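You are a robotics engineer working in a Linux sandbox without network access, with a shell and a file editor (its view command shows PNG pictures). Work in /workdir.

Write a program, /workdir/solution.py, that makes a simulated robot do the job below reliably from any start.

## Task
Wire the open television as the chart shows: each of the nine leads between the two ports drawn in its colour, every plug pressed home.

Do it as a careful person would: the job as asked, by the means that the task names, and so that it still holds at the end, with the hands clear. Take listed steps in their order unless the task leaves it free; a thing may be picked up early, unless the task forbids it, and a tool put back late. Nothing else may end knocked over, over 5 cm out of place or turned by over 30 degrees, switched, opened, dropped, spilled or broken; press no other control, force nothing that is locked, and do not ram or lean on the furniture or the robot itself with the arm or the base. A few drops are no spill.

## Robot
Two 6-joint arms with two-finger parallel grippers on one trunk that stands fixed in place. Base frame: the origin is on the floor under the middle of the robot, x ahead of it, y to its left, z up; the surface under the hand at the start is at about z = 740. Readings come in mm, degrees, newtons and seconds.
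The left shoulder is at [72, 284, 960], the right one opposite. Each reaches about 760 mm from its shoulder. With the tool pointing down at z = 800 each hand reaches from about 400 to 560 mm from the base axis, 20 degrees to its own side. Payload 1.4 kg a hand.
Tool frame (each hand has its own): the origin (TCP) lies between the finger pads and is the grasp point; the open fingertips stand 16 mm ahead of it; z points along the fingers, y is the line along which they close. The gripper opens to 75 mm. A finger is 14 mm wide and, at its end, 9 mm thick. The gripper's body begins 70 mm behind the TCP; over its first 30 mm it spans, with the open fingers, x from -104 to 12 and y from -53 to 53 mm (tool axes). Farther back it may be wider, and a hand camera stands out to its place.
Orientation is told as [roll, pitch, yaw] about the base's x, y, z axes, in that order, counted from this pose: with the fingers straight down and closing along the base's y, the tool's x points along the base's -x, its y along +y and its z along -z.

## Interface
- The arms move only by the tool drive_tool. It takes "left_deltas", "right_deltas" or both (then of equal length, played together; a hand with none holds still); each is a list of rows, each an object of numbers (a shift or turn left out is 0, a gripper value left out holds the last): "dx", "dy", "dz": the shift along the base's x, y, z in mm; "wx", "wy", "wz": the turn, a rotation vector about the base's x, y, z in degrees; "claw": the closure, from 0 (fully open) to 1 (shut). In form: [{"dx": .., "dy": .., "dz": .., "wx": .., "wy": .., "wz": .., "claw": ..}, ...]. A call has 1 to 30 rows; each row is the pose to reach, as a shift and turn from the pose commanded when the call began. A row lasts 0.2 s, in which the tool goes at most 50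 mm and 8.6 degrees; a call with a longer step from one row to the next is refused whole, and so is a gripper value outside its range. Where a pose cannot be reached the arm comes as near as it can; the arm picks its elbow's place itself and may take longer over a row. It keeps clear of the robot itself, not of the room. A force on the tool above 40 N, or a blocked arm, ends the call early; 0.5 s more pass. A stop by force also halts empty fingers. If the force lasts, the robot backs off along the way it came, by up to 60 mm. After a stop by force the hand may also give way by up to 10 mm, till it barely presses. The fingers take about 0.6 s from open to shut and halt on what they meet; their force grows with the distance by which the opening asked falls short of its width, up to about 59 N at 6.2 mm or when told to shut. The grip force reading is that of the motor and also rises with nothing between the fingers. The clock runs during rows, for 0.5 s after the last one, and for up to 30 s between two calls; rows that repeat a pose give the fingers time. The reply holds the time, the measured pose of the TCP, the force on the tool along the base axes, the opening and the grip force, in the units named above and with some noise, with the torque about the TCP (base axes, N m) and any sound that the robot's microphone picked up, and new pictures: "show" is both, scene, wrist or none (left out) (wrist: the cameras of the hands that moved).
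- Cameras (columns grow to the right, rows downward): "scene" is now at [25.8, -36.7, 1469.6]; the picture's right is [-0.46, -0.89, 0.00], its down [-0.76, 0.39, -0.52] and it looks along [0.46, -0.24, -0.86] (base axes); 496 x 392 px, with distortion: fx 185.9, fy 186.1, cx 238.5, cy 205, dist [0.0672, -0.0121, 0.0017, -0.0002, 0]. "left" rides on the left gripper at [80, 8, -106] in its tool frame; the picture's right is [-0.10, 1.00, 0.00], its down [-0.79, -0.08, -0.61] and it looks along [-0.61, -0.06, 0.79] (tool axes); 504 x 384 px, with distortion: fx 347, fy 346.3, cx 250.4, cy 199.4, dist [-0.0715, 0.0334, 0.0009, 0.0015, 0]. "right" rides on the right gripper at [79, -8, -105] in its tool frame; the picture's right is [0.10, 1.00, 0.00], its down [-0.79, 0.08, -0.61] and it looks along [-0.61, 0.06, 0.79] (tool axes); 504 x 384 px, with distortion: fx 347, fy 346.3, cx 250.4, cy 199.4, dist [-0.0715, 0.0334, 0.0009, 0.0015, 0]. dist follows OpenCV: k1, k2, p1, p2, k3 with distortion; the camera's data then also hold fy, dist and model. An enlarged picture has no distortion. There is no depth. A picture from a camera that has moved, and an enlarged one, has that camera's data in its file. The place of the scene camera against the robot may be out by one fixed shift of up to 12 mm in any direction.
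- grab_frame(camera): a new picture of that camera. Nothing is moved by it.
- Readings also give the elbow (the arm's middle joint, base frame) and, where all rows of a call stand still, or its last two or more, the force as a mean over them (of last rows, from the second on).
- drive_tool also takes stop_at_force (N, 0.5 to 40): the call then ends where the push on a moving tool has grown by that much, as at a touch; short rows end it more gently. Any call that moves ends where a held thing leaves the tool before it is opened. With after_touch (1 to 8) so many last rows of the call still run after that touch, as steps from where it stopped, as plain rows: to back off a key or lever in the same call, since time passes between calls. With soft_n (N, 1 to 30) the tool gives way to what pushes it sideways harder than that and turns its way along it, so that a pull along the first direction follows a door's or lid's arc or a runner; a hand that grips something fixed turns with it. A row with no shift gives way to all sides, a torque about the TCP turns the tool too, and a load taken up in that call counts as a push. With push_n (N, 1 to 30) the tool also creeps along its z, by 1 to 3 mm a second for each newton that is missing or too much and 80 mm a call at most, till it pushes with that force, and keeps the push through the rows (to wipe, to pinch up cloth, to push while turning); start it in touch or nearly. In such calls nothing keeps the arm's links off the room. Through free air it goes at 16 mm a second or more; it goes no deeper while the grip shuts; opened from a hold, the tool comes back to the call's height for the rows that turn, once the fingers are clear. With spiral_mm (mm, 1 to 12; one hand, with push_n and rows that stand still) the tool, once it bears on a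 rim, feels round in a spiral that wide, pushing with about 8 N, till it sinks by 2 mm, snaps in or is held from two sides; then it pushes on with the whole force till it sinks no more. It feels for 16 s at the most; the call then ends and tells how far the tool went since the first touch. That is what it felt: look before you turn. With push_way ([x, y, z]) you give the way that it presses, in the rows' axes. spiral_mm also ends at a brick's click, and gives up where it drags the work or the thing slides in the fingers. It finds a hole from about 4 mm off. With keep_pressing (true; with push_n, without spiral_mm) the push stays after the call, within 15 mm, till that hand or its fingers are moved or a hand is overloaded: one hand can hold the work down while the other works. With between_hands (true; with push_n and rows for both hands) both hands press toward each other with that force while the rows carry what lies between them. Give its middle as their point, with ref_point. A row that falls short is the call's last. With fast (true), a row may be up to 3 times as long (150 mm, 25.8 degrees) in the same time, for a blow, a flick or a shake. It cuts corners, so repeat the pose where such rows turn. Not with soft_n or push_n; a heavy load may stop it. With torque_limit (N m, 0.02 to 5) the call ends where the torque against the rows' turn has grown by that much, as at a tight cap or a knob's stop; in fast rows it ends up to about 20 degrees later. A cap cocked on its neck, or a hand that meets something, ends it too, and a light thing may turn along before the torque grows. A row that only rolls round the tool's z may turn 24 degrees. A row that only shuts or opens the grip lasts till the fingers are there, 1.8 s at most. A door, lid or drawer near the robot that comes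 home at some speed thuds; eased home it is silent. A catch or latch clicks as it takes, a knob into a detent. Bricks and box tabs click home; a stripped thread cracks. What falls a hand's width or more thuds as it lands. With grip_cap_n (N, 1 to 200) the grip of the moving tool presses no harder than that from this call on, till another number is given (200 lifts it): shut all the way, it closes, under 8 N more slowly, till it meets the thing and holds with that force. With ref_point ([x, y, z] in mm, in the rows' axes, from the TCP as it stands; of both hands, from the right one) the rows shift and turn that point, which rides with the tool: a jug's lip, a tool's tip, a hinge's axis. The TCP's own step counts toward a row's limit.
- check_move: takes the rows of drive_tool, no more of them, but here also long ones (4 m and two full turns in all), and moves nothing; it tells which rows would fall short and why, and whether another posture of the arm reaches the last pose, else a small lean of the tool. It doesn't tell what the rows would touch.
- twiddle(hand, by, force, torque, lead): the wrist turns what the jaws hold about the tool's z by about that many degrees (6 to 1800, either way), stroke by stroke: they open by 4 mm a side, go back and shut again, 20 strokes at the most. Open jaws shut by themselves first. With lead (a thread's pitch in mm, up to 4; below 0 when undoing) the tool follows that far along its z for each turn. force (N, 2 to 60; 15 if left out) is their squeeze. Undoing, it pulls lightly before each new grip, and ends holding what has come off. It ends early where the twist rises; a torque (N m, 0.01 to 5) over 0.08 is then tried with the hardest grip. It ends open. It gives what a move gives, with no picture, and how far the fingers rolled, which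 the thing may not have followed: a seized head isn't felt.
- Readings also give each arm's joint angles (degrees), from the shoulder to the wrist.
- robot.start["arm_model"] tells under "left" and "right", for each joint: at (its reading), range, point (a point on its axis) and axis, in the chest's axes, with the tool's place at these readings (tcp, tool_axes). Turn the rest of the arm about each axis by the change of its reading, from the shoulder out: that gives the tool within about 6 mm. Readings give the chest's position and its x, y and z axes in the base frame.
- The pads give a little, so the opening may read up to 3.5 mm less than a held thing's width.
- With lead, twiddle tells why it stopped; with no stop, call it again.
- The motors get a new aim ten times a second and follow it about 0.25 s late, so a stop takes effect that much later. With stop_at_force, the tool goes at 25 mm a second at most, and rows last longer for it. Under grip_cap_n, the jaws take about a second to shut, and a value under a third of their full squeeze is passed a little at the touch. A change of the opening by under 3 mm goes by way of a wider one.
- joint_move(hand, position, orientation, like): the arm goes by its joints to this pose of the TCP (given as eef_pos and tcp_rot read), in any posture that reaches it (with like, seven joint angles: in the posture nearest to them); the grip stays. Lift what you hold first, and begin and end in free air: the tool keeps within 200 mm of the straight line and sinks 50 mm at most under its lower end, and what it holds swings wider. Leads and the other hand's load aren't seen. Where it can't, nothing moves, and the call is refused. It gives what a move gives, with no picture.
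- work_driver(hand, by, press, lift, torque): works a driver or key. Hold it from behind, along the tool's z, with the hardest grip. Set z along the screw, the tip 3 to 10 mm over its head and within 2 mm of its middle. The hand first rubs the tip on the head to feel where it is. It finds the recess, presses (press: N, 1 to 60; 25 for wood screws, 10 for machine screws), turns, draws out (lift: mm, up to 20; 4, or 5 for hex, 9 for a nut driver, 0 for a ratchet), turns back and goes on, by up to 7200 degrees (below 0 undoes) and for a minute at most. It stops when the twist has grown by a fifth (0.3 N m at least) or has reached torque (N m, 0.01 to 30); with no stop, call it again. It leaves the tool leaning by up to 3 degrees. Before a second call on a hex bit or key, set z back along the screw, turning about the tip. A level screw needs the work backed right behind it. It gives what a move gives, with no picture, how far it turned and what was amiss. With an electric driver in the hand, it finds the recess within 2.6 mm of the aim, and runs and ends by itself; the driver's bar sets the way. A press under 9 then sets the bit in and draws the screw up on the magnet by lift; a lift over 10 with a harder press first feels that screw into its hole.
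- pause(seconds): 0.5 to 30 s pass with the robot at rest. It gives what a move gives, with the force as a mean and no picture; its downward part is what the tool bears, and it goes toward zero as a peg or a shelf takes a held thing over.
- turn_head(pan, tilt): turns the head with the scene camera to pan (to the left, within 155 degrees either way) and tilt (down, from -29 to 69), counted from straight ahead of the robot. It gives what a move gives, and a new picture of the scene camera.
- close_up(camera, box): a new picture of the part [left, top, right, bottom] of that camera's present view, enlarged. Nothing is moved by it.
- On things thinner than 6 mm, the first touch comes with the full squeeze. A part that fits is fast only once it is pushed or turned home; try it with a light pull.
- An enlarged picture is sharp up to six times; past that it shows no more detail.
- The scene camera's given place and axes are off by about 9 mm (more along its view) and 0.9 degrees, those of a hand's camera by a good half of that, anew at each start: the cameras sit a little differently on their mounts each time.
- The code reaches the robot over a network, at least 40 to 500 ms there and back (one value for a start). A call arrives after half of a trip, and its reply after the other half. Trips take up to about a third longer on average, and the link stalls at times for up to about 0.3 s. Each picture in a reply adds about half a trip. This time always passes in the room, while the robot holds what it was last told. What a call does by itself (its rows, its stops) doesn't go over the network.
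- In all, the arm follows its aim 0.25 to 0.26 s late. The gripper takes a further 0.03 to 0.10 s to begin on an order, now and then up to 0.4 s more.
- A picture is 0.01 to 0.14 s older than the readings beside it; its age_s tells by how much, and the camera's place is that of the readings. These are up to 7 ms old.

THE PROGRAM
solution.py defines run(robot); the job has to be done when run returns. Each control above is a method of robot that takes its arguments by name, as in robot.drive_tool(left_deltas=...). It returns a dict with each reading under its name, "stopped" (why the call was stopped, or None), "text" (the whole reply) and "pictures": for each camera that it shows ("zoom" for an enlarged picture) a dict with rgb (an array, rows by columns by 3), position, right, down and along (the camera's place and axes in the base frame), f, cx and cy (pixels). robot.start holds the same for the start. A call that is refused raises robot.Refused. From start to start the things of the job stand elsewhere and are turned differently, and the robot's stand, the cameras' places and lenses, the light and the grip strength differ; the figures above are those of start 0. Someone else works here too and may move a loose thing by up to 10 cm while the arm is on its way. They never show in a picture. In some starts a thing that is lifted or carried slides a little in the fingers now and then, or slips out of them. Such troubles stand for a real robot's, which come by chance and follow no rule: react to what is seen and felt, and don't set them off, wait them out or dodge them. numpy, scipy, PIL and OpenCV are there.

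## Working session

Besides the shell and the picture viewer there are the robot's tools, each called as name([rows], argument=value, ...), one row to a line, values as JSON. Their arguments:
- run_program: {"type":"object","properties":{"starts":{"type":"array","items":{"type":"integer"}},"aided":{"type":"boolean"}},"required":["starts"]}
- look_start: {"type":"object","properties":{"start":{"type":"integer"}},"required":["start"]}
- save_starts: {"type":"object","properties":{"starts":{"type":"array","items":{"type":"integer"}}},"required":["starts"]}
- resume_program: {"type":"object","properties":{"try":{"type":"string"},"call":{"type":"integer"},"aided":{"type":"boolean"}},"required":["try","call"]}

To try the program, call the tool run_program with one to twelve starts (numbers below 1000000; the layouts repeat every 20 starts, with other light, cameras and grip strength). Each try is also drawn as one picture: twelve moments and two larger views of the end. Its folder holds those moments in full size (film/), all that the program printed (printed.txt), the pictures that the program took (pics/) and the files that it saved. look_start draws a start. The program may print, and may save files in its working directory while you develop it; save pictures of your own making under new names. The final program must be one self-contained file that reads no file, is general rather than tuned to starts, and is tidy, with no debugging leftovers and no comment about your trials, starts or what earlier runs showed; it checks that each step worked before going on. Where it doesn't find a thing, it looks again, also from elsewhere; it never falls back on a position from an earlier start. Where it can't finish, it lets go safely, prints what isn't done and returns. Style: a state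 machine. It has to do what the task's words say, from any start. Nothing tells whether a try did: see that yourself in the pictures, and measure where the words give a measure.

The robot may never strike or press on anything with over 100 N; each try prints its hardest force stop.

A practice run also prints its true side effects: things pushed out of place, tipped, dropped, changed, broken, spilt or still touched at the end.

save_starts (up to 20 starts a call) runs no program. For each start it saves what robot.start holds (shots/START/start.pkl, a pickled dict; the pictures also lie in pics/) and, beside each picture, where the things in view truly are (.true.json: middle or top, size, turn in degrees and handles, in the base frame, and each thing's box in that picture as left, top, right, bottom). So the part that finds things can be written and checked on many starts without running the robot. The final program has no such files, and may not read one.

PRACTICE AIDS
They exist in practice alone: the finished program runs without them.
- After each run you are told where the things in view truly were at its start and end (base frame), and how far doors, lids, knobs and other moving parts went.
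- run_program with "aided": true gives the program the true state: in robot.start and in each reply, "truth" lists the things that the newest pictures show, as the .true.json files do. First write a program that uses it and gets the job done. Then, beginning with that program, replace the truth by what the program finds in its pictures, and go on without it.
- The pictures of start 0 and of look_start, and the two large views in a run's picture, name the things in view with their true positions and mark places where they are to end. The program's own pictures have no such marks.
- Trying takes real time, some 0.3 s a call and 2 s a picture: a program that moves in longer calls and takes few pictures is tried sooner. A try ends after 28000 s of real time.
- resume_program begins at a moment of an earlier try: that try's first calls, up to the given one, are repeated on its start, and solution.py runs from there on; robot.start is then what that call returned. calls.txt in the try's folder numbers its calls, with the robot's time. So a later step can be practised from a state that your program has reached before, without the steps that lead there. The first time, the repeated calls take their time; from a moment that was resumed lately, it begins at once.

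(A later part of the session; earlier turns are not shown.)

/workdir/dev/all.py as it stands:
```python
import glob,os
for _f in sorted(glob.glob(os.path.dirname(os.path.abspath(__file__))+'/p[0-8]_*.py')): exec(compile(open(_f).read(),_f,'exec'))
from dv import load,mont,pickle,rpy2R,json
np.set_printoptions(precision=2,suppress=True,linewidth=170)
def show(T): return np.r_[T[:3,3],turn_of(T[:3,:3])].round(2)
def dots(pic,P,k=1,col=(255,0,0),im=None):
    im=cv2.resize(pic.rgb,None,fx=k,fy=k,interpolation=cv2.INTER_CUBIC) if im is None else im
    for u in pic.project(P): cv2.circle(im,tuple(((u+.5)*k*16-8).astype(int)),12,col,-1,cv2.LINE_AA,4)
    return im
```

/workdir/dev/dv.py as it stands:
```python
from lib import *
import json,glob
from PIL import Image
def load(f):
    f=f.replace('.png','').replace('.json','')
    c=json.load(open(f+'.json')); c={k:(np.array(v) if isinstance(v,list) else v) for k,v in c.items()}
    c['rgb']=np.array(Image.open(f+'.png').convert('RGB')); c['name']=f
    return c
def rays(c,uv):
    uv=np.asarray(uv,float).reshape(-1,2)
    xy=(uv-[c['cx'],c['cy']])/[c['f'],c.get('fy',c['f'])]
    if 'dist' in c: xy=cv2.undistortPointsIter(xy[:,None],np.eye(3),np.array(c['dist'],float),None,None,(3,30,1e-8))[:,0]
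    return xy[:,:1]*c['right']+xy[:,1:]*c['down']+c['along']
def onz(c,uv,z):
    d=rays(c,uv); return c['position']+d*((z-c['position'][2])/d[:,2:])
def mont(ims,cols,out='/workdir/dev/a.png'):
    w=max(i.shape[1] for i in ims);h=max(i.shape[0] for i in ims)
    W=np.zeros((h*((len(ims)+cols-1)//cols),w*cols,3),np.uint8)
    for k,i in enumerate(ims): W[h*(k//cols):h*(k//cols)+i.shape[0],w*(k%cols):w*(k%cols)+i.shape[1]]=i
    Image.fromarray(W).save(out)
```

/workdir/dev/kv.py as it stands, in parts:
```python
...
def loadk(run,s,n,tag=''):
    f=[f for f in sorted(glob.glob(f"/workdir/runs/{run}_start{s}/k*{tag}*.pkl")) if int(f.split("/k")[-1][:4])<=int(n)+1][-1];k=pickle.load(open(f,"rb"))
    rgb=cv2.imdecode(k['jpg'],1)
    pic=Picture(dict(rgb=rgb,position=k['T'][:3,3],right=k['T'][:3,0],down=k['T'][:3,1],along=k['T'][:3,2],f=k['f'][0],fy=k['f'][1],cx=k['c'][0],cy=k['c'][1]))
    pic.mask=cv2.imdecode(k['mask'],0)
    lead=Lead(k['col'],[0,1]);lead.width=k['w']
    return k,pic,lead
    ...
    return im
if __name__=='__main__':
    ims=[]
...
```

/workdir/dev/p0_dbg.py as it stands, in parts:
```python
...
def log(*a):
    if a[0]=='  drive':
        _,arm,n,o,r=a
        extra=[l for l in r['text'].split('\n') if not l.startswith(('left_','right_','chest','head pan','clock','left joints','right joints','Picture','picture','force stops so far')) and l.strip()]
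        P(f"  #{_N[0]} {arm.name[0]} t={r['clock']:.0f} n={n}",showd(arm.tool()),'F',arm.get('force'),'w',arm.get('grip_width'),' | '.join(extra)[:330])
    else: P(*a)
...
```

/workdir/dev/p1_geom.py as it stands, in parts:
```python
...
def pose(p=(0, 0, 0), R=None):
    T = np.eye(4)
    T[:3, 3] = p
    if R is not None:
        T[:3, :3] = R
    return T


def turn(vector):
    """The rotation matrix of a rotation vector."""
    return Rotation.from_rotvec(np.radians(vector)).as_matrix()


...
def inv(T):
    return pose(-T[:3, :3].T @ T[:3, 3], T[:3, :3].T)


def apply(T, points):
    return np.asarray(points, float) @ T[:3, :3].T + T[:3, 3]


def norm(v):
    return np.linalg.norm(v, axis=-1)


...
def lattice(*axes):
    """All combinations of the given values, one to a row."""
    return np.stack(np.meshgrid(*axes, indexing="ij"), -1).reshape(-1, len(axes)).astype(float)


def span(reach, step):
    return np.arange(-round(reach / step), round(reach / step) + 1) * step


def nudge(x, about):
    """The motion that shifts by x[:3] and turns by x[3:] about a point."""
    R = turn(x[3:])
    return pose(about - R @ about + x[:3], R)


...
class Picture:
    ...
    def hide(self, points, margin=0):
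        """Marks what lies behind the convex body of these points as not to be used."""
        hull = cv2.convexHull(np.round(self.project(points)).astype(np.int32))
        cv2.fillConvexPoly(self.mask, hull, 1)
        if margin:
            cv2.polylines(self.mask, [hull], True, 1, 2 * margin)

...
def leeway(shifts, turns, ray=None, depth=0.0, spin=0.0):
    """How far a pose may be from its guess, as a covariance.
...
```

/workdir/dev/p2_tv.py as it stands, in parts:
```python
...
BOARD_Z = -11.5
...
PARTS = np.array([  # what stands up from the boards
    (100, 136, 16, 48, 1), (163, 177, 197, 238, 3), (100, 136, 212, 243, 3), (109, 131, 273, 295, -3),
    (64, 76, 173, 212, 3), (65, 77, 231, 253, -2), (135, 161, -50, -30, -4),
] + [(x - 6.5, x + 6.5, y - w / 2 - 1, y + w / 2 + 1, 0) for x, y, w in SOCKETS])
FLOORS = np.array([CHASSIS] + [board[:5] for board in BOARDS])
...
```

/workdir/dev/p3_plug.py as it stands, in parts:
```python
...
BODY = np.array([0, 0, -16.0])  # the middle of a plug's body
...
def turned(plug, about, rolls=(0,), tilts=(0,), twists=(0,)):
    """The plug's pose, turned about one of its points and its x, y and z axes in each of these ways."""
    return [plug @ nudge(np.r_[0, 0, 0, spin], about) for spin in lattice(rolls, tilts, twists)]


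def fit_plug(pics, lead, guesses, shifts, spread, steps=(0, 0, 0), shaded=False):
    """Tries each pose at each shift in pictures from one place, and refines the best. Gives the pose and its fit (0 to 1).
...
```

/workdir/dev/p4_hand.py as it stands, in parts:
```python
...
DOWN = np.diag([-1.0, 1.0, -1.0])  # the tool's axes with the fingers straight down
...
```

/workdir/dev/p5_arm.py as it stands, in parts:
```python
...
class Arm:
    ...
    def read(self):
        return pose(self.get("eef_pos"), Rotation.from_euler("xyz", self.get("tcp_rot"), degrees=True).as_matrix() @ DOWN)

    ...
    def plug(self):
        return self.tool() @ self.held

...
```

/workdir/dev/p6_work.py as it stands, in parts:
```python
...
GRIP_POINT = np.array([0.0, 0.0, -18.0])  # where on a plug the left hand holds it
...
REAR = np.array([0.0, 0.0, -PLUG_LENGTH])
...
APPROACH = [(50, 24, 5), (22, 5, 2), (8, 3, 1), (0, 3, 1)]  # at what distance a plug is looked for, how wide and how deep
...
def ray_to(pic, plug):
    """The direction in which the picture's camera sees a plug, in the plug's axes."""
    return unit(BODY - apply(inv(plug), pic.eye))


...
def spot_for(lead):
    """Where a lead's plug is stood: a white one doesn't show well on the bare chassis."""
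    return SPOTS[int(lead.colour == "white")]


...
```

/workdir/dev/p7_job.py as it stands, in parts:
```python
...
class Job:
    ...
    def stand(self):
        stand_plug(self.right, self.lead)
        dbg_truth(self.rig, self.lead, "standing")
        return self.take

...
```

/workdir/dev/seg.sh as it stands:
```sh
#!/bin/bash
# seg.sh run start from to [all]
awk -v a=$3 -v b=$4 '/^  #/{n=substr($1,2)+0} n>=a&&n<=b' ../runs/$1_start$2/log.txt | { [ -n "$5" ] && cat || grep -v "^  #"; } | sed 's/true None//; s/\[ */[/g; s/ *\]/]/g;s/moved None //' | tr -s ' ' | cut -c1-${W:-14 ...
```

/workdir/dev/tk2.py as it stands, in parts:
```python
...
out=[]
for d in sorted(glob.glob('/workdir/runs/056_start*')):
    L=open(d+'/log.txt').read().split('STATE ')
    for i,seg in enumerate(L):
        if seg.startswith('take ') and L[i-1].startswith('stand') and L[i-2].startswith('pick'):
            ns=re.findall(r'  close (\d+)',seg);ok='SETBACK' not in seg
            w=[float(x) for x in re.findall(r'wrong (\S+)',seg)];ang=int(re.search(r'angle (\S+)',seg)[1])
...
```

```bash
cd /workdir/dev; cat > sw.py <<'E'
import pickle,cv2,numpy as np
rows=[]
for s in (82,91,99):
    o=pickle.load(open(f'../runs/057_start{s}/swing.pkl','rb'))
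    print([t for t,_ in o if t])
    row=[]
    for k in range(8):
        im=np.mean([o[4*k+j][1][:190,100:350] for j in range(4)],0).astype(np.uint8)
        row.append(im)
    rows.append(np.hstack(row))
    print([int((np.abs(o[i][1].astype(int)-o[i+1][1]).max(-1)>40).sum()) for i in range(31)])
cv2.imwrite('a.png',np.vstack(rows)[...,::-1])
E
python sw.py
```

```text
[125.2, 126.7, 128.1, 131.1, 134.3, 137.2, 140.2, 143.2]
[23, 0, 24, 858, 145, 129, 80, 1371, 1, 8, 9, 352, 0, 0, 0, 4, 0, 0, 2, 7, 0, 0, 0, 78, 1, 0, 0, 1, 0, 0, 0]
[119.4, 120.8, 122.1, 125.0, 128.0, 130.9, 133.8, 136.7]
[963, 1480, 1329, 1517, 1354, 1289, 1153, 1572, 1245, 1048, 1181, 659, 1000, 1038, 564, 1170, 0, 0, 0, 166, 0, 0, 6, 0, 0, 0, 0, 6, 0, 0, 0]
[165.4, 167.1, 168.8, 172.1, 175.3, 178.6, 181.8, 185.1]
[630, 478, 458, 1313, 88, 63, 99, 344, 0, 0, 0, 2, 0, 3, 1, 10, 1, 1, 0, 87, 0, 0, 0, 0, 0, 1, 0, 2, 0, 0, 0]
```

View /workdir/dev/a.png

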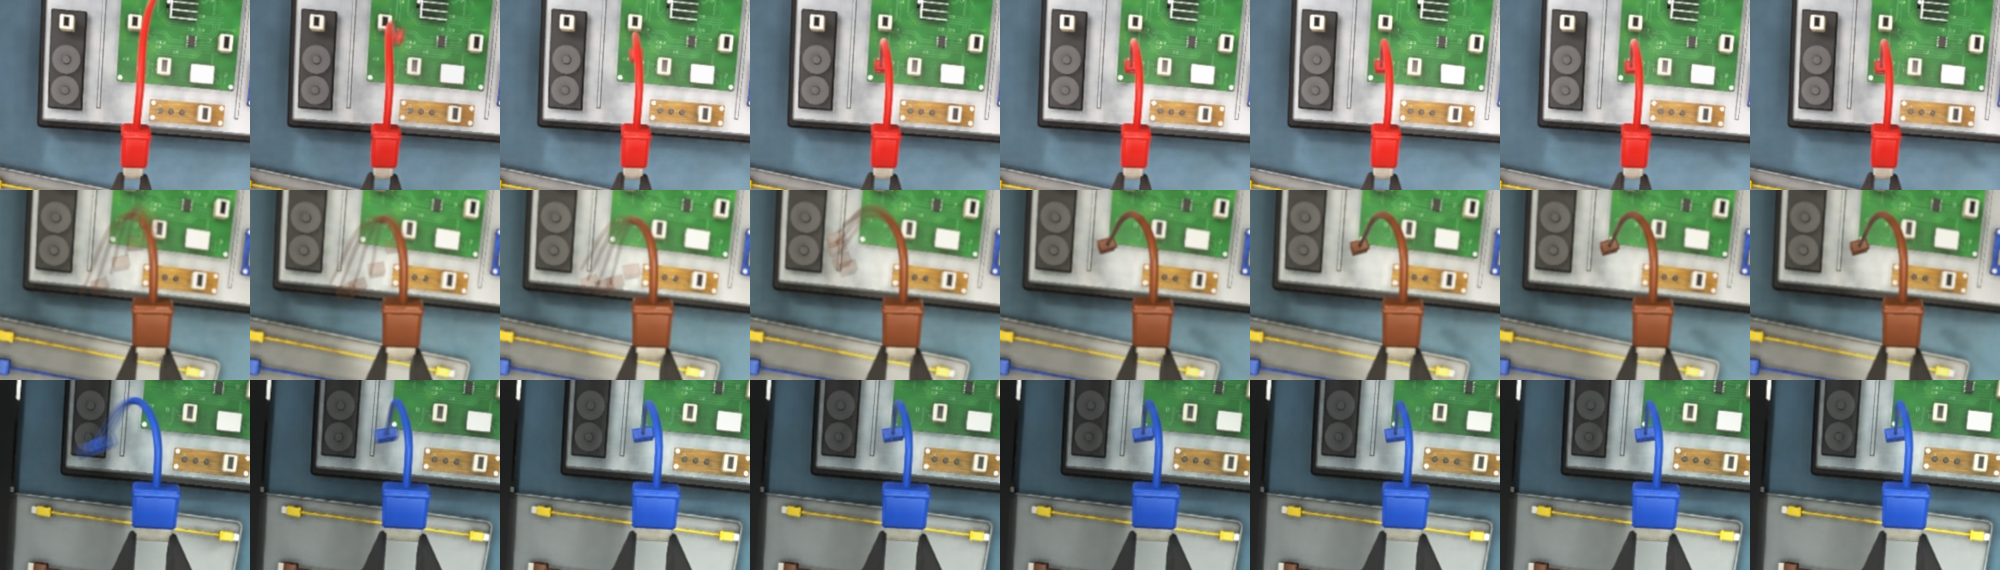

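```bash
cd /workdir/dev; cat > ev.py <<'E'
import glob,re,pickle,sys
from kv import *
from multiprocessing import Pool
cv2.setNumThreads(1)
def cases():
    out=[]
    for d in sorted(glob.glob('/workdir/runs/056_start*')):
        L=open(d+'/log.txt').read().split('STATE ');s=d.split('start')[-1]
        for i,seg in enumerate(L):
            if seg.startswith('take ') and 'SETBACK' not in seg:
                ns=list(map(int,re.findall(r'  close (\d+)',seg)));w=len(re.findall('wrong',seg))
                h=re.findall(r'  held (\d+) a (\S+) .*?sh (\S+)',L[i+2])
                if h and float(h[0][2])>0.6: out.append((s,ns[w-1:],int(h[0][0])))
    return out
def tiltx(T): return np.degrees(np.arctan2(T[1,2],-T[2,2]))
def one(c):
    s,ns,hn=c
    H=loadk('056',s,hn-1,'held')[0]['P'];ks=[loadk('056',s,n-1,'close') for n in ns]
    true=ks[-1][0]['tool']@H;lead=ks[0][2];floor=spot_for(lead)[2];plug=ks[0][0]['guess'];res=[]
    for (k,pic,_),(_,reach,depth) in zip(ks,APPROACH):
        if FIT is None: found,share=k['P'],k['share']
        else: found,share=FIT(pic,lead,plug,reach,depth,floor)
        if share>0.35 and (reach>10 or norm(apply(found,BODY)-apply(plug,BODY))<2*reach): plug=found
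        e=inv(ks[-1][0]['tool'])
        res.append(np.r_[tiltx(plug)-tiltx(true),apply(e@plug,GRIP_POINT)-apply(e@true,GRIP_POINT),share,(k['truth'][2] if k['truth'] else np.nan)-np.degrees(np.arccos(-plug[2,2]))])
    return s,ns[0],lead.colour,tiltx(true),true[1,3],np.array(res)
def report(name,fit,sel=slice(None)):
    global FIT
    FIT=fit
    with Pool(2) as p: R=p.map(one,cases()[sel])
    print(name,len(R))
    for j in (0,3):
        A=np.array([r[5][j] for r in R]);print('  stage',j,'med',np.nanmedian(A,0).round(1),'p90',np.nanpercentile(abs(A-np.nanmedian(A,0)),90,axis=0).round(1),'max',np.nanmax(abs(A-np.nanmedian(A,0)),0).round(1))
    print('  bad',[(r[0],r[1],r[2][:3],r[5][[0,3],0].round().tolist()) for r in R if abs(r[5][[0,3],0]).max()>11])
    return R
if __name__=='__main__':
    R=report('logged',None)
    print([(int(r[4]),int(r[3])) for r in R if r[2]!='white'])
E
time python ev.py
```

```text
logged 97
  stage 0 med [-0.5  0.9  0.9 -0.5  0.7 -1. ] p90 [10.1  3.5  1.6  1.4  0.2  6. ] max [31.9  9.1  2.3  4.2  0.2 13.6]
  stage 3 med [ 1.7  0.1 -0.2 -0.1  0.8  0.4] p90 [10.5  1.   1.2  1.   0.2  7.2] max [24.4  6.8  2.2  1.9  0.5 22.7]
  bad [('80', 952, 'gre', [17.0, 26.0]), ('83', 304, 'whi', [-16.0, -10.0]), ('84', 72, 'pin', [17.0, 23.0]), ('84', 311, 'whi', [-16.0, -13.0]), ('85', 314, 'whi', [2.0, -12.0]), ('87', 598, 'pur', [-6.0, -14.0]), ('92', 298, 'whi', [-14.0, -16.0]), ('98', 197, 'bro', [-17.0, -0.0]), ('99', 586, 'red', [31.0, 13.0]), ('99', 919, 'pur', [12.0, 1.0]), ('99', 1117, 'ora', [-14.0, -11.0])]
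[(-61, -13), (-64, -25), (-64, -4), (-64, -12), (-62, -10), (-61, -11), (-70, -11), (-64, -21), (-61, -18), (-64, -9), (-66, -14), (-81, -25), (-57, -11), (-58, -10), (-61, -17), (-61, -9), (-61, -18), (-58, -11), (-58, 0), (-60, 1), (-60, -1), (-59, 0), (-62, -22), (-73, -13), (-70, -5), (-76, -20), (-59, -1), (-74, -9), (-75, -9), (-61, -11), (-68, -17), (-64, -16), (-61, -11), (-63, -6), (-69, -16), (-61, -10), (-61, -6), (-63, -9), (-90, -24), (-61, -6), (-56, -4), (-60, -6), (-62, -2), (-65, -7), (-60, -14), (-62, -22), (-62, -11), (-61, -16), (-62, -11), (-59, -21), (-61, -14), (-64, -23), (-60, -9), (-63, -10), (-69, -10), (-60, -3), (-62, -9), (-65, -12), (-62, -7), (-67, -9), (-74, -12), (-70, -13), (-73, -16), (-77, -14), (-63, -20), (-61, -19), (-68, -11), (-67, -11), (-67, -13), (-60, -1), (-63, -5), (-60, -13), (-63, -13), (-68, -8), (-67, -9), (-57, -9), (-60, -13), (-73, -10), (-60, -13), (-58, -6), (-60, -1), (-63, -43), (-59, -31), (-58, 4), (-61, 1), (-80, -17)]
real	0m4.303s
user	0m5.317s
sys	0m1.544s
```

```bash
cd /workdir/dev; cat > ev2.py <<'E'
from ev import *
import all as A
def hide_parts(pic,plug,floor,margin=1.0):
    for *box,top in np.vstack([FLOORS,PARTS]):
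        xs,ys=np.clip(np.reshape(box,(2,2))+[-margin,margin],plug[:2,3:]-40,plug[:2,3:]+40)
        if top>floor and xs[0]<xs[1] and ys[0]<ys[1] and ys[1]>plug[1,3]+12: pic.hide(lattice(xs,ys,[top-2 if top==BOARD_Z else floor,top+margin]))
def make(mask,near_sway,near_step,near_play,far=(30,10,4,5)):
    def fit(pic,lead,plug,reach,depth,floor):
        if mask: hide_parts(pic,plug,floor)
        sways=(span(10,10),span(far[0],far[1]),span(30,15)) if reach>10 else ([0],span(near_sway,10),span(12,12))
        shifts=lattice(span(reach,reach/13),span(reach,reach/13),[0])
        spread=leeway((6,6,6),(4,far[3] if reach>10 else near_play,6),ray_to(pic,plug),1.0)
        found,share=fit_plug([pic],lead,turned(plug,np.zeros(3),*sways),shifts,spread,(4,far[2] if reach>10 else near_step,6))
        ray=found[:3,3]-pic.eye
        return pose(ray*(floor+0.3-found[2,3])/ray[2])@found,share
    return fit
if __name__=='__main__':
    report('mask',make(1,10,4,5))
    report('mask+steady',make(1,0,0,3))
E
time python ev2.py
```

```text
mask 97
  stage 0 med [-2.   0.9  0.9 -0.2  0.8 -1.3] p90 [11.   3.7  1.6  2.2  0.2  9.1] max [46.5  9.1  2.3  9.7  0.4 41.8]
  stage 3 med [ 1.7  0.1 -0.2 -0.2  0.9  0.1] p90 [10.   1.7  1.2  1.4  0.2  7.8] max [50.7  6.9  2.1 12.2  0.5 47.8]
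  bad [('80', 952, 'gre', [21.0, 26.0]), ('82', 61, 'pin', [-12.0, 7.0]), ('84', 311, 'whi', [-1.0, -15.0]), ('84', 672, 'pur', [-17.0, 0.0]), ('85', 742, 'yel', [-14.0, 2.0]), ('87', 814, 'ora', [-14.0, -4.0]), ('89', 189, 'bro', [-42.0, -49.0]), ('89', 755, 'pur', [-13.0, 5.0]), ('89', 862, 'yel', [12.0, -4.0]), ('92', 298, 'whi', [-14.0, -16.0]), ('98', 197, 'bro', [-48.0, -44.0]), ('98', 874, 'pur', [-12.0, -9.0]), ('99', 586, 'red', [35.0, 23.0])]
mask+steady 97
  stage 0 med [-2.   0.9  0.9 -0.2  0.8 -1.3] p90 [11.   3.7  1.6  2.2  0.2  9.1] max [46.5  9.1  2.3  9.7  0.4 41.8]
  stage 3 med [-2.   0.2 -0.2 -0.1  0.9 -1.6] p90 [9.7 1.3 1.2 1.5 0.2 5. ] max [46.3  7.   2.2 12.   0.5 45.3]
  bad [('80', 952, 'gre', [21.0, 19.0]), ('82', 61, 'pin', [-12.0, -5.0]), ('84', 672, 'pur', [-17.0, -13.0]), ('85', 742, 'yel', [-14.0, -6.0]), ('87', 814, 'ora', [-14.0, -13.0]), ('89', 189, 'bro', [-42.0, -48.0]), ('89', 755, 'pur', [-13.0, -2.0]), ('89', 862, 'yel', [12.0, 5.0]), ('92', 298, 'whi', [-14.0, -16.0]), ('98', 197, 'bro', [-48.0, -43.0]), ('98', 874, 'pur', [-12.0, -4.0]), ('99', 586, 'red', [35.0, 34.0]), ('99', 919, 'pur', [6.0, 14.0])]
real	7m43.394s
user	14m22.469s
sys	0m2.838s
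```

```bash
cd /workdir/dev; W=150 ./seg.sh 056 99 586 712 | grep -vE "land|press|lean|sight|bearing"; python kv.py 056 99:592:close 99:596:held 99:604:held 99:606:slot 99:612:miss 99:615:held 99:618:slot 99:625:miss 99:640:held 99:650:miss 99:680:miss 99:708:miss
```

```text
 close 588 [68.3 -62. -17.7] tilt 17.37 hd -82.38 moved [-0.2 -0.9 0. -0.3 -5.3 -1.1] sh 0.66 
 close 590 [67.3 -60.9 -17.7] tilt 22.69 hd -86.21 moved [1.1 -0.9 -0.4 1.1 -5.4 0.8] sh 0.56 
 close 592 [66.9 -61.9 -17.7] tilt 29.97 hd -89.99 moved [-0.9 -0.5 0.4 1.8 -7.2 -1.2] sh 0.53 
STATE carry red 1162.5
 held 597 a -4.78 grip [2.9 0.8 13.9] moved [-0.1 0.7 1.3] sh 0.56 tilt 36.65 
STATE insert red 1172.1
 held 604 a -11.68 grip [3.6 0.9 14.5] moved [-1.4 0.1 0.4] sh 0.64 tilt 6.8 
 held 607 a -11.71 grip [3.6 0.9 14.4] moved [-0.1 0. -0.] sh 0.67 tilt 0.28 
 slot 607 [-0.7 0. -0.2] sh 0.25
 held 610 a -11.69 grip [3.6 0.9 14.4] moved [0. -0. -0.] sh 0.63 tilt 0.77 
 slot 610 [-0.2 -0.2 -0.1] sh 0.48
 MISS touched 1.82 now [5.2 -0.8 1.8]
 miss 618 [5.2 169.2 1.8] tilt 1.5 hd -2.76 sh 0 
 held 620 a -11.93 grip [1.9 0.7 16.8] moved [-0.4 -0.1 -0.1] sh 0.66 tilt 1.34 
 held 623 a -11.99 grip [1.9 0.7 16.7] moved [-0. 0. -0.] sh 0.68 tilt 0.11 
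 slot 623 [-1.1 -0.6 -0.3] sh 0.44
 held 626 a -11.99 grip [1.9 0.7 16.7] moved [-0. -0. -0.] sh 0.7 tilt 0.14 
 slot 626 [-0.2 -0.2 -0.1] sh 0.64
 MISS touched 0.57 now [0.9 -0.6 0.6]
 miss 630 [0.9 169.4 0.6] tilt 0.26 hd -26.99 sh 0 
 held 632 a -11.65 grip [1.3 0.5 17.8] moved [0.2 -0.2 -0.3] sh 0.67 tilt 0.22 
 held 634 a -11.66 grip [1.3 0.6 17.7] moved [-0. 0.1 -0.] sh 0.69 tilt 0.18 
 slot 634 [-0.7 0.5 -0.3] sh 0.5
 MISS touched -0.11 now [4.5 0.2 -6.4]
 miss 640 [4.5 170.2 -6.4] tilt 1.11 hd 3.75 sh 0 
 held 642 a -7.95 grip [1.5 -1. 18.5] moved [1.8 -1.5 -0.1] sh 0.64 tilt 3.01 
 held 644 a -7.99 grip [1.5 -1.1 18.5] moved [0. -0.1 0.] sh 0.69 tilt 0.09 
 slot 644 [4.3 1.1 1.6] sh 0.43
 held 647 a -8.08 grip [1.5 -1. 18.5] moved [-0. 0.1 0.] sh 0.64 tilt 0.4 
 slot 647 [0.3 -0.1 0.1] sh 0.27
 MISS touched -5.23 now [6. -2.1 -5.2]
 miss 651 [6. 167.9 -5.2] tilt 1.43 hd -20.63 sh 0 
 held 653 a -11.7 grip [4.1 -0.2 14.9] moved [-0.8 0.6 0.4] sh 0.69 tilt 4.48 
 held 655 a -11.73 grip [4.1 -0.2 14.9] moved [-0. 0. 0.] sh 0.59 tilt 0.12 
 slot 655 [3.9 -2.1 1.3] sh 0.0
 held 658 a -11.76 grip [4.1 -0.2 15.] moved [0. -0. 0.] sh 0.59 tilt 0.39 
 slot 658 [4.8 -2.7 1.6] sh 0.94
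 MISS touched -6.48 now [6.6 -1.7 -6.5]
 miss 664 [6.6 168.3 -6.5] tilt 1.49 hd -10.8 sh 0 
 held 666 a -8.94 grip [6.7 -0.1 9.7] moved [0.5 -0.2 -0.1] sh 0.73 tilt 1.76 
 held 668 a -8.93 grip [6.7 -0.1 9.7] moved [0. -0. -0.] sh 0.82 tilt 0.19 
 slot 668 [-4.6 2.9 -1.8] sh 0.56
 MISS touched -6.36 now [7.2 -1.3 -6.4]
 miss 671 [7.2 168.7 -6.4] tilt 1.61 hd -17.76 sh 0 
 held 673 a -9.26 grip [9.4 0.2 5.] moved [-0.2 -0. 0.4] sh 0.72 tilt 1.49 
 held 675 a -9.2 grip [9.4 0.1 5.] moved [-0. -0. -0.] sh 0.73 tilt 0.17 
 slot 675 [4.8 -0.7 1.7] sh 0.0
 held 678 a -9.14 grip [9.4 0.2 5.] moved [0. 0.1 -0.] sh 0.76 tilt 0.11 
 slot 678 [-0.9 -0.1 -0.3] sh 0.37
 MISS touched -0.8 now [1.9 -1. -1.6]
 miss 684 [1.9 169. -1.6] tilt 0.34 hd -31.71 sh 0 
 held 686 a -9.92 grip [9. 0. 5.4] moved [-0.5 -0.2 0.4] sh 0.67 tilt 0.99 
 held 688 a -9.83 grip [8.9 0. 5.4] moved [-0. 0. -0.1] sh 0.78 tilt 0.22 
 slot 688 [3.9 -2.4 1.4] sh 0.0
 held 691 a -9.78 grip [9. 0.1 5.4] moved [0.1 0. -0.] sh 0.8 tilt 0.09 
 slot 691 [-1.7 -0.1 -0.5] sh 0.28
 MISS touched -1.82 now [2.9 -0.9 -1.8]
 miss 697 [2.9 169.1 -1.8] tilt 0.31 hd -56.28 sh 0 
 held 699 a -8.82 grip [9.4 0.2 4.1] moved [0.2 0.1 -0.3] sh 0.69 tilt 0.91 
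 held 701 a -8.74 grip [9.4 0.1 4.1] moved [-0. -0.1 -0.] sh 0.67 tilt 0.06 
 slot 701 [4.8 -2. 1.8] sh 0.0
 held 704 a -8.68 grip [9.4 0.1 4.1] moved [0. -0. -0.] sh 0.67 tilt 0.2 
 slot 704 [0.7 -0.2 0.3] sh 0.27
 MISS touched -0.25 now [-0.2 -0.8 -0.2]
 miss 710 [-0.2 169.2 -0.2] tilt 0.27 hd -87.92 sh 0 
 held 712 a -9.09 grip [8.9 0. 5.1] moved [-0.2 0. 0.4] sh 0.67 tilt 0.12 
SETBACK insert its plug didn't go in
STATE recover red 1336.2
STATE resume red 1336.2
```

View /workdir/dev/a.png

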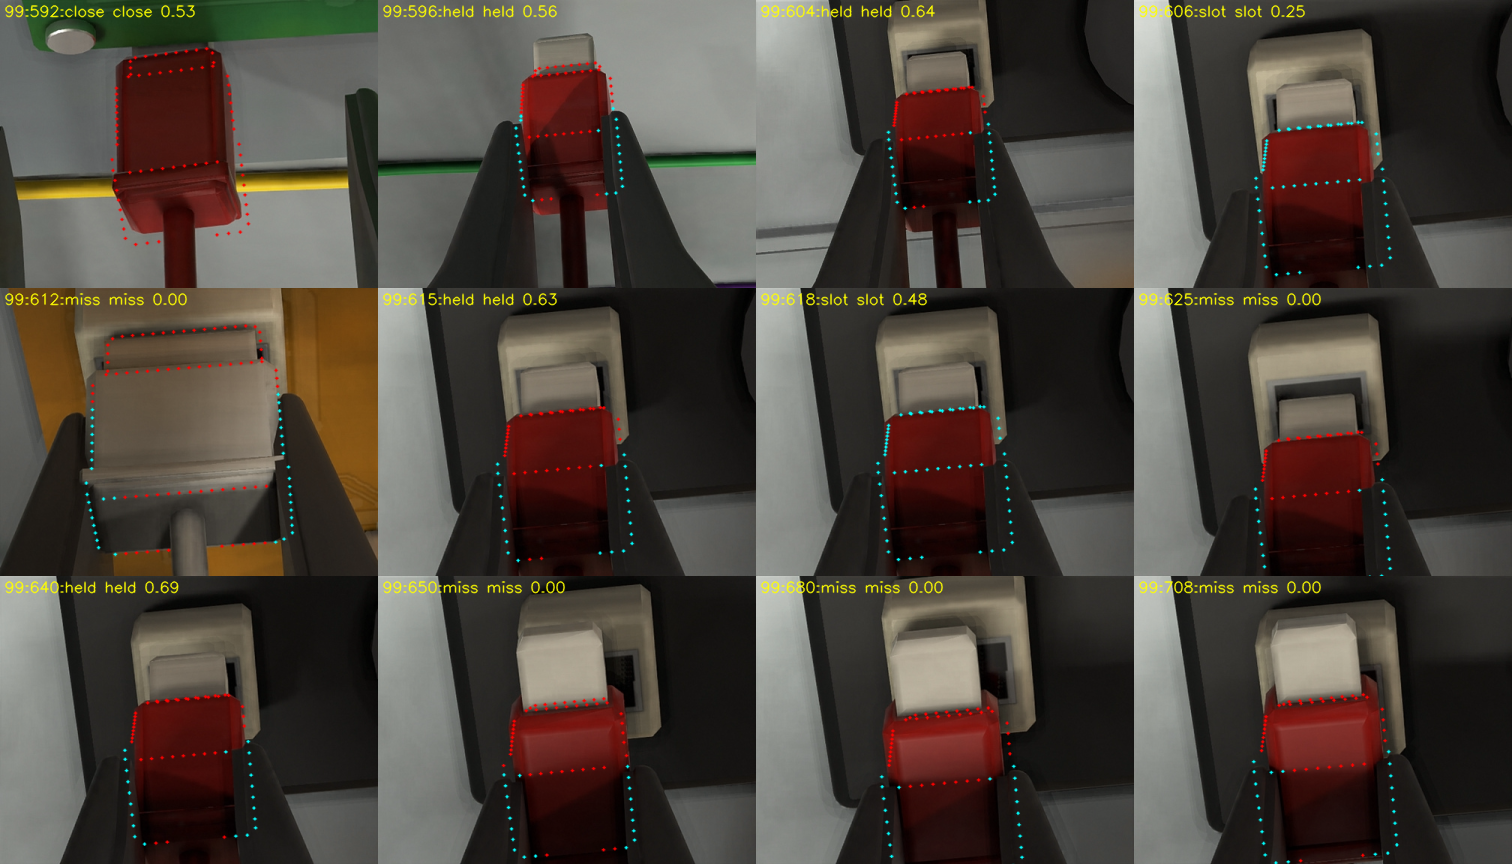

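```bash
cd /workdir/dev; cat > cal.py <<'E'
from ev import *
def right_rear(s,n):
    txt=open(f'/workdir/runs/056_start{s}/log.txt').read()
    m=[m for m in re.finditer(r'  #(\d+) r t=\S+ n=\d+ \[(.*?)\]',txt) if int(m[1])<n][-1];v=np.array(m[2].split(),float)
    hs=[int(m[1]) for m in re.finditer(r'STATE stand.*?  held (\d+)',txt,re.S) if int(m[1])<n]
    k=loadk('056',s,hs[-1]-1,'held')[0];H=k['P'] if k['share']>.35 else k['guess']
    return apply(pose(v[:3],turn(v[3:])@DOWN)@H,REAR)
if __name__=='__main__':
    rows=[]
    for s,ns,hn in cases():
        H=loadk('056',s,hn-1,'held')[0]['P'];k,_,lead=loadk('056',s,ns[-1]-1,'close');true=k['tool']@H
        k0=loadk('056',s,ns[0]-1,'close')[0];r=right_rear(s,ns[0]);t=k0['truth'][2] if k0['truth'] else np.nan
        rows.append((norm((r-true[:3,3])[:2]),r[2]-true[2,3],tiltx(true),-t,tiltx(k0['P']),lead.colour=='white',norm((r-apply(k0['P'],BODY))[:2]),lead.width))
    A=np.array(rows,float)
    import matplotlib;matplotlib.use('Agg');import matplotlib.pyplot as plt
    f,ax=plt.subplots(1,3,figsize=(15,5))
    ax[0].scatter(A[:,0],A[:,2],c=A[:,5]);ax[1].scatter(A[:,0],A[:,3],c=A[:,7]);ax[2].scatter(A[:,6],A[:,3],c=A[:,7]);plt.savefig('a.png')
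    ok=np.isfinite(A[:,3])
    for x in (0,6):
        p=np.polyfit(A[ok,x],A[ok,3],1);print(p,np.std(A[ok,3]-np.polyval(p,A[ok,x])))
    print(np.std(A[ok,3]),np.std((A[:,3]-A[:,4])[ok]),np.std((A[:,3]-A[:,2])[ok]),np.mean((A[:,3]-A[:,2])[ok]))
E
python cal.py || true
```

```text
Traceback (most recent call last):
  File "/workdir/dev/cal.py", line 15, in <module>
    import matplotlib;matplotlib.use('Agg');import matplotlib.pyplot as plt
    ^^^^^^^^^^^^^^^^^
ModuleNotFoundError: No module named 'matplotlib'
```

```bash
cd /workdir/dev; sed -i '/matplotlib/d;/plt\./d' cal.py; cat >> cal.py <<'E'
    B=A[ok];B=B[np.argsort(B[:,6])]
    print([(int(b[6]),int(b[3]),int(b[4]))+(('w',) if b[5] else ()) for b in B])
E
python cal.py
```

```text
[  0.44 -71.32] 4.39009755562301
[  0.46 -75.97] 4.844079946865519
6.354898407074274 3.752124950193254 5.24878449827734 -0.2087838341472467
[(115, -31, -30), (119, -22, -21), (128, -11, -12), (129, -8, -16), (129, -12, -8), (130, -13, -13), (130, -18, -18), (130, -9, -9), (131, -8, -6), (132, -16, -12), (133, -22, -21), (133, -12, -12), (135, -11, -25, 'w'), (135, -6, -20, 'w'), (135, -25, -23), (135, -15, -16), (137, -5, -6), (138, -14, -18), (138, -17, -14), (139, -14, -15), (139, -18, -17, 'w'), (139, -16, -14), (139, -9, -12), (139, -10, -8), (140, -15, -13), (140, -9, -6), (141, -11, -17), (141, -10, -7), (142, -22, -21), (142, -11, -8), (142, -11, -11), (145, -7, -5), (145, -14, -13), (145, -11, -13), (145, -12, -14), (145, -11, -10, 'w'), (146, -12, -10, 'w'), (148, -2, -9), (148, -7, -8, 'w'), (148, -2, -4, 'w'), (149, -1, -8), (149, -15, -13), (149, -14, -13, 'w'), (149, -8, -8, 'w'), (149, -2, -4), (151, 0, -4), (151, -3, -5), (151, -6, -6), (151, -6, -8), (151, -6, -7), (151, -15, -14, 'w'), (151, -6, -7), (152, -3, -8),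 (152, -9, -10), (152, -2, -4), (154, -3, -9), (157, -2, -10, 'w')]
```

```bash
cd /workdir/dev; python - <<'E'
import re
s=open('ev.py').read()
s=s.replace("else: found,share=FIT(pic,lead,plug,reach,depth,floor)","else: found,share=FIT(pic,lead,plug,reach,depth,floor,right_rear(s,ns[0]))")
s=s.replace("def one(c):",open('cal.py').read().split('from ev import *\n')[1].split("if __name__")[0]+"def one(c):")
open('ev.py','w').write(s)
E
cat > ev3.py <<'E'
from ev import *
from ev2 import hide_parts
def make(mask):
    def fit(pic,lead,plug,reach,depth,floor,rear):
        if mask: hide_parts(pic,plug,floor)
        def onto(T):
            ray=T[:3,3]-pic.eye
            return pose(ray*(floor+0.3-T[2,3])/ray[2])@T
        def prior(T): return 0.46*norm((rear-apply(T,BODY))[:2])-76
        def tilted(T,a): return nudge(np.array([0,0,0,a-tiltx(T),0,0]),apply(T,BODY))@T
        wide=reach>10
        if wide: plug=onto(tilted(plug,prior(plug)))
        sways=(span(10,10),span(10,10),span(30,15)) if wide else ([0],[0],span(12,12))
        shifts=lattice(span(reach,reach/13),span(reach,reach/13),[0])
        spread=leeway((6,6,6),(4,4 if wide else 1.5,6),ray_to(pic,plug),1.0)
        found,share=fit_plug([pic],lead,turned(plug,np.zeros(3),*sways),shifts,spread,(4,4 if wide else 0,6))
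        found=onto(found);p=prior(found)
        return onto(tilted(found,p+np.clip(tiltx(found)-p,-7,7))),share
    return fit
if __name__=='__main__':
    for m in (0,1): pickle.dump(report(f'prior mask={m}',make(m)),open(f'ev3_{m}.pkl','wb'))
E
(time python ev3.py) > ev3.out 2>&1 &
W=150 ./seg.sh 056 91 965 1066 | grep -vE "land|press|lean|sight|bearing|miss "; W=150 ./seg.sh 056 98 380 504 | grep -vE "land|press|lean|sight|bearing|miss "
```

```text
 close 967 [23.7 5.2 93.2] tilt 36.48 hd -61.31 moved [0.2 0.8 0.6 0.6 0. -0.3] sh 0.46 true 32
 close 969 [24.4 4.9 93.] tilt 36.69 hd -61.88 moved [-0.3 0.4 0.4 0.3 -0.2 -0.2] sh 0.42 true 32
 close 971 [24.4 5.1 93.4] tilt 36.6 hd -62.53 moved [-0.2 0.1 -0.4 0.4 0.1 -0.1] sh 0.44 true 32
 held 973 a 23.25 grip [-0.1 0.2 11.5] moved [0.8 0.2 0.3] sh 0.67 tilt 34.29 true 32
STATE carry_on yellow 1933.3
STATE insert yellow 1944.3
 held 983 a 23.11 grip [-0.1 0.2 11.5] moved [-0. -0.1 -0.] sh 0.74 tilt 0.25 true 3
 held 986 a 23.12 grip [-0.1 0.2 11.5] moved [0. -0. -0.] sh 0.75 tilt 0.35 true 3
 slot 986 [-0. -0.1 -0.] sh 0.69
 MISS touched -2.5 now [1.1 0.1 -2.1]
 held 997 a 22.1 grip [1.2 1.1 9.4] moved [-0.3 0.8 0.2] sh 0.63 tilt 1.66 true 2
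 held 999 a 22.1 grip [1.2 0.3 9.4] moved [0. -0.9 -0.] sh 0.66 tilt 0.31 true 4
 slot 999 [-0.5 -0. -0.5] sh 0.69
 MISS touched -0.58 now [-0.3 -0.4 0.]
 held 1006 a 22.12 grip [0.9 0.3 9.8] moved [0. 0. -0.1] sh 0.61 tilt 0.25 true 4
 held 1008 a 22.19 grip [0.9 0.3 9.8] moved [0. -0. 0.] sh 0.64 tilt 0.23 true 4
 slot 1008 [0. -0.7 0.1] sh 1.0
 MISS touched -0.96 now [1. -0.9 -0.5]
 held 1015 a 28.59 grip [0.6 0.3 9.6] moved [1.7 -0. -0.3] sh 0.62 tilt 6.16 true 4
 held 1018 a 28.56 grip [0.7 0.3 9.6] moved [0. 0. -0.] sh 0.59 tilt 0.22 true 2
 slot 1018 [0.5 0.4 0.7] sh 1.0
 MISS touched -4.76 now [-0.2 2.7 -4.8]
 held 1025 a 25.05 grip [4.2 0.5 3.6] moved [-0.8 -0.3 0.3] sh 0.59 tilt 3.25 true 2
 held 1027 a 25.02 grip [3.7 0.5 3.3] moved [-0.3 0. -0.5] sh 0.4 tilt 0.12 true 1
 slot 1027 [-0.3 0.1 -0.4] sh 0.69
 MISS touched 0.18 now [2.1 -0.4 0.5]
 held 1034 a 25.24 grip [3.2 0.5 5.2] moved [0.2 0. 0.5] sh 0.62 tilt 0.58 true 1
 held 1037 a 25.25 grip [3.3 0.5 5.2] moved [0. -0. -0.] sh 0.5 tilt 0.07 true 1
 slot 1037 [0.1 0.2 0.] sh 0.69
 MISS touched -1.35 now [-1.9 -0.7 -1.2]
 held 1046 a 18.63 grip [4.1 0.5 4.6] moved [-1.7 -0. 0.1] sh 0.67 tilt 6.52 true 1
 held 1048 a 18.72 grip [4.1 0.5 4.6] moved [0.1 -0. 0.] sh 0.63 tilt 0.01 true 7
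 slot 1048 [0.1 0.2 0.1] sh 1.0
 MISS touched -0.31 now [0.3 0.6 0.1]
 held 1057 a 18.76 grip [3.6 1.5 5.3] moved [-0. 1.1 -0.1] sh 0.62 tilt 0.43 true 7
 held 1059 a 18.8 grip [3.7 0.4 5.3] moved [0.1 -1. 0.] sh 0.59 tilt 0.19 true 7
 slot 1059 [-0.1 0. -0.1] sh 1.0
 MISS touched -0.66 now [-0.6 -1.9 -0.2]
 held 1066 a 13.11 grip [4. 0.5 5.7] moved [-1.4 0. 0.1] sh 0.71 tilt 5.52 true 7
SETBACK insert its plug didn't go in
STATE recover yellow 2070.0
STATE give yellow 2070.0

 close 382 [142.4 84.6 94.4] tilt 35.05 hd -77.54 moved [0.8 -0.3 0.5 0.5 0.4 -0.5] sh 0.58 true 30
 close 384 [142.4 84.2 94.6] tilt 35.16 hd -78.26 moved [-0.4 -0.2 0. 0.4 0. -0.4] sh 0.44 true 30
 close 386 [142.3 83.2 94.3] tilt 35.45 hd -78.58 moved [-0.5 -0.5 0.8 0.3 -0.2 -0.2] sh 0.54 true 30
 held 388 a 18.31 grip [1.1 0.2 11.9] moved [-0.8 0.2 0.4] sh 0.73 tilt 37.63 true 30
STATE carry_on white 816.8
STATE insert white 829.8
 held 398 a 23.64 grip [0.6 1.3 10.7] moved [1.5 1.3 -1.4] sh 0.56 tilt 5.46 true 8
 held 401 a 23.66 grip [0.7 1.4 10.8] moved [0.1 -0. 0.2] sh 0.52 tilt 1.07 true 2
 slot 401 [0.2 -0.7 0.3] sh 0.59
 MISS touched -0.8 now [3.9 -0.9 -0.6]
 held 412 a 22.38 grip [0.4 1.3 10.8] moved [-0.5 -0. -0.3] sh 0.48 tilt 3.06 true 1
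 held 412 a 34.11 grip [0.9 0. 9.5] moved [4.6 -1.3 -1.4] sh 0.66 tilt 8.78 true 1
 held 415 a 34.08 grip [2.3 0.1 10.3] moved [0.7 0. 1.5] sh 0.55 tilt 5.02 true 3
 slot 415 [0.7 1.1 0.9] sh 0.22
 held 418 a 34.0 grip [2.3 0.1 10.3] moved [-0. -0. -0.1] sh 0.57 tilt 5.65 true 2
 slot 418 [0.4 0.2 0.5] sh 1.0
 MISS touched -2.04 now [-0.4 -0.2 -1.9]
 held 429 a 32.1 grip [3.4 0.1 8.4] moved [-0.6 -0.2 0.2] sh 0.39 tilt 3.61 true 2
 held 429 a 29.87 grip [7.9 -0. 11.1] moved [1.7 -0.2 4.6] sh 0.48 tilt 1.37 true 2
 held 431 a 32.08 grip [3. 0.1 8.1] moved [-0.2 0. -0.5] sh 0.36 tilt 1.99 true 4
 slot 431 [0.3 0.7 0.4] sh 0.62
 MISS touched -3.58 now [-0.3 2.1 -3.8]
 held 438 a 25.81 grip [5.4 0. 4.] moved [-2. -0.3 0.4] sh 0.48 tilt 3.33 true 3
 held 438 a -4.52 grip [15. -1.4 11.3] moved [-3.7 -1.4 8.3] sh 0.39 tilt 33.62 true 3
 held 440 a 25.81 grip [4. 0. 3.1] moved [-0.9 0. -1.5] sh 0.45 tilt 0.08 true 1
 slot 440 [-0.5 0.3 -0.7] sh 0.82
 MISS touched 0.11 now [1.3 -1.3 0.2]
 held 451 a 20.77 grip [4.2 -0. 4.8] moved [-0.8 0.1 0.6] sh 0.72 tilt 5.16 true 1
 held 453 a 20.85 grip [4.2 -0. 4.8] moved [0.1 -0. 0.] sh 0.59 tilt 0.2 true 5
 slot 453 [-0.3 0.1 -0.3] sh 0.84
 MISS touched 2.34 now [-0.4 -1.7 2.3]
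 held 462 a 20.68 grip [2. 0.1 9.] moved [-0.1 0.3 -0.1] sh 0.66 tilt 0.84 true 5
 held 465 a 20.67 grip [2. 1.5 9.1] moved [-0. 1.5 0.] sh 0.61 tilt 0.33 true 5
 slot 465 [-0.2 -0.8 -0.2] sh 0.67
 MISS touched -1.02 now [4.1 -1.4 -0.7]
 held 476 a 22.51 grip [1.9 1.6 8.6] moved [0.5 0.1 -0.4] sh 0.8 tilt 0.43 true 3
 held 479 a 22.64 grip [2. 1.6 8.7] moved [0.1 0. 0.1] sh 0.73 tilt 0.37 true 3
 slot 479 [0. -0.4 0.1] sh 0.66
 MISS touched -0.3 now [1.2 0. 0.]
 held 490 a 22.41 grip [1.3 0.1 9.4] moved [-0.2 -1.6 -0.2] sh 0.76 tilt 0.3 true 3
 held 493 a 22.3 grip [1.3 0.1 9.3] moved [-0. 0. -0.] sh 0.59 tilt 0.46 true 4
 slot 493 [-0.5 0.7 -0.6] sh 0.72
 MISS touched -0.55 now [5.6 -3.2 -3.5]
 held 504 a 15.75 grip [1.9 0.1 10.1] moved [-1.4 -0. 0.4] sh 0.5 tilt 8.21 true 4
 held 504 a 34.52 grip [1.4 0.3 11.6] moved [4.9 0.3 0.4] sh 0.63 tilt 10.63 true 4
SETBACK insert its plug didn't go in
STATE recover white 1015.1
STATE give white 1015.1
```

```bash
cd /workdir/dev; python kv.py 056 91:983:held 91:986:slot 91:995:miss 91:999:slot 91:1004:miss 91:1013:miss 91:1023:miss 91:1044:miss 98:398:held 98:401:slot 98:410:miss 98:418:slot 98:427:miss 98:436:miss 98:474:miss 98:488:miss
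```

```text
(no output)
```

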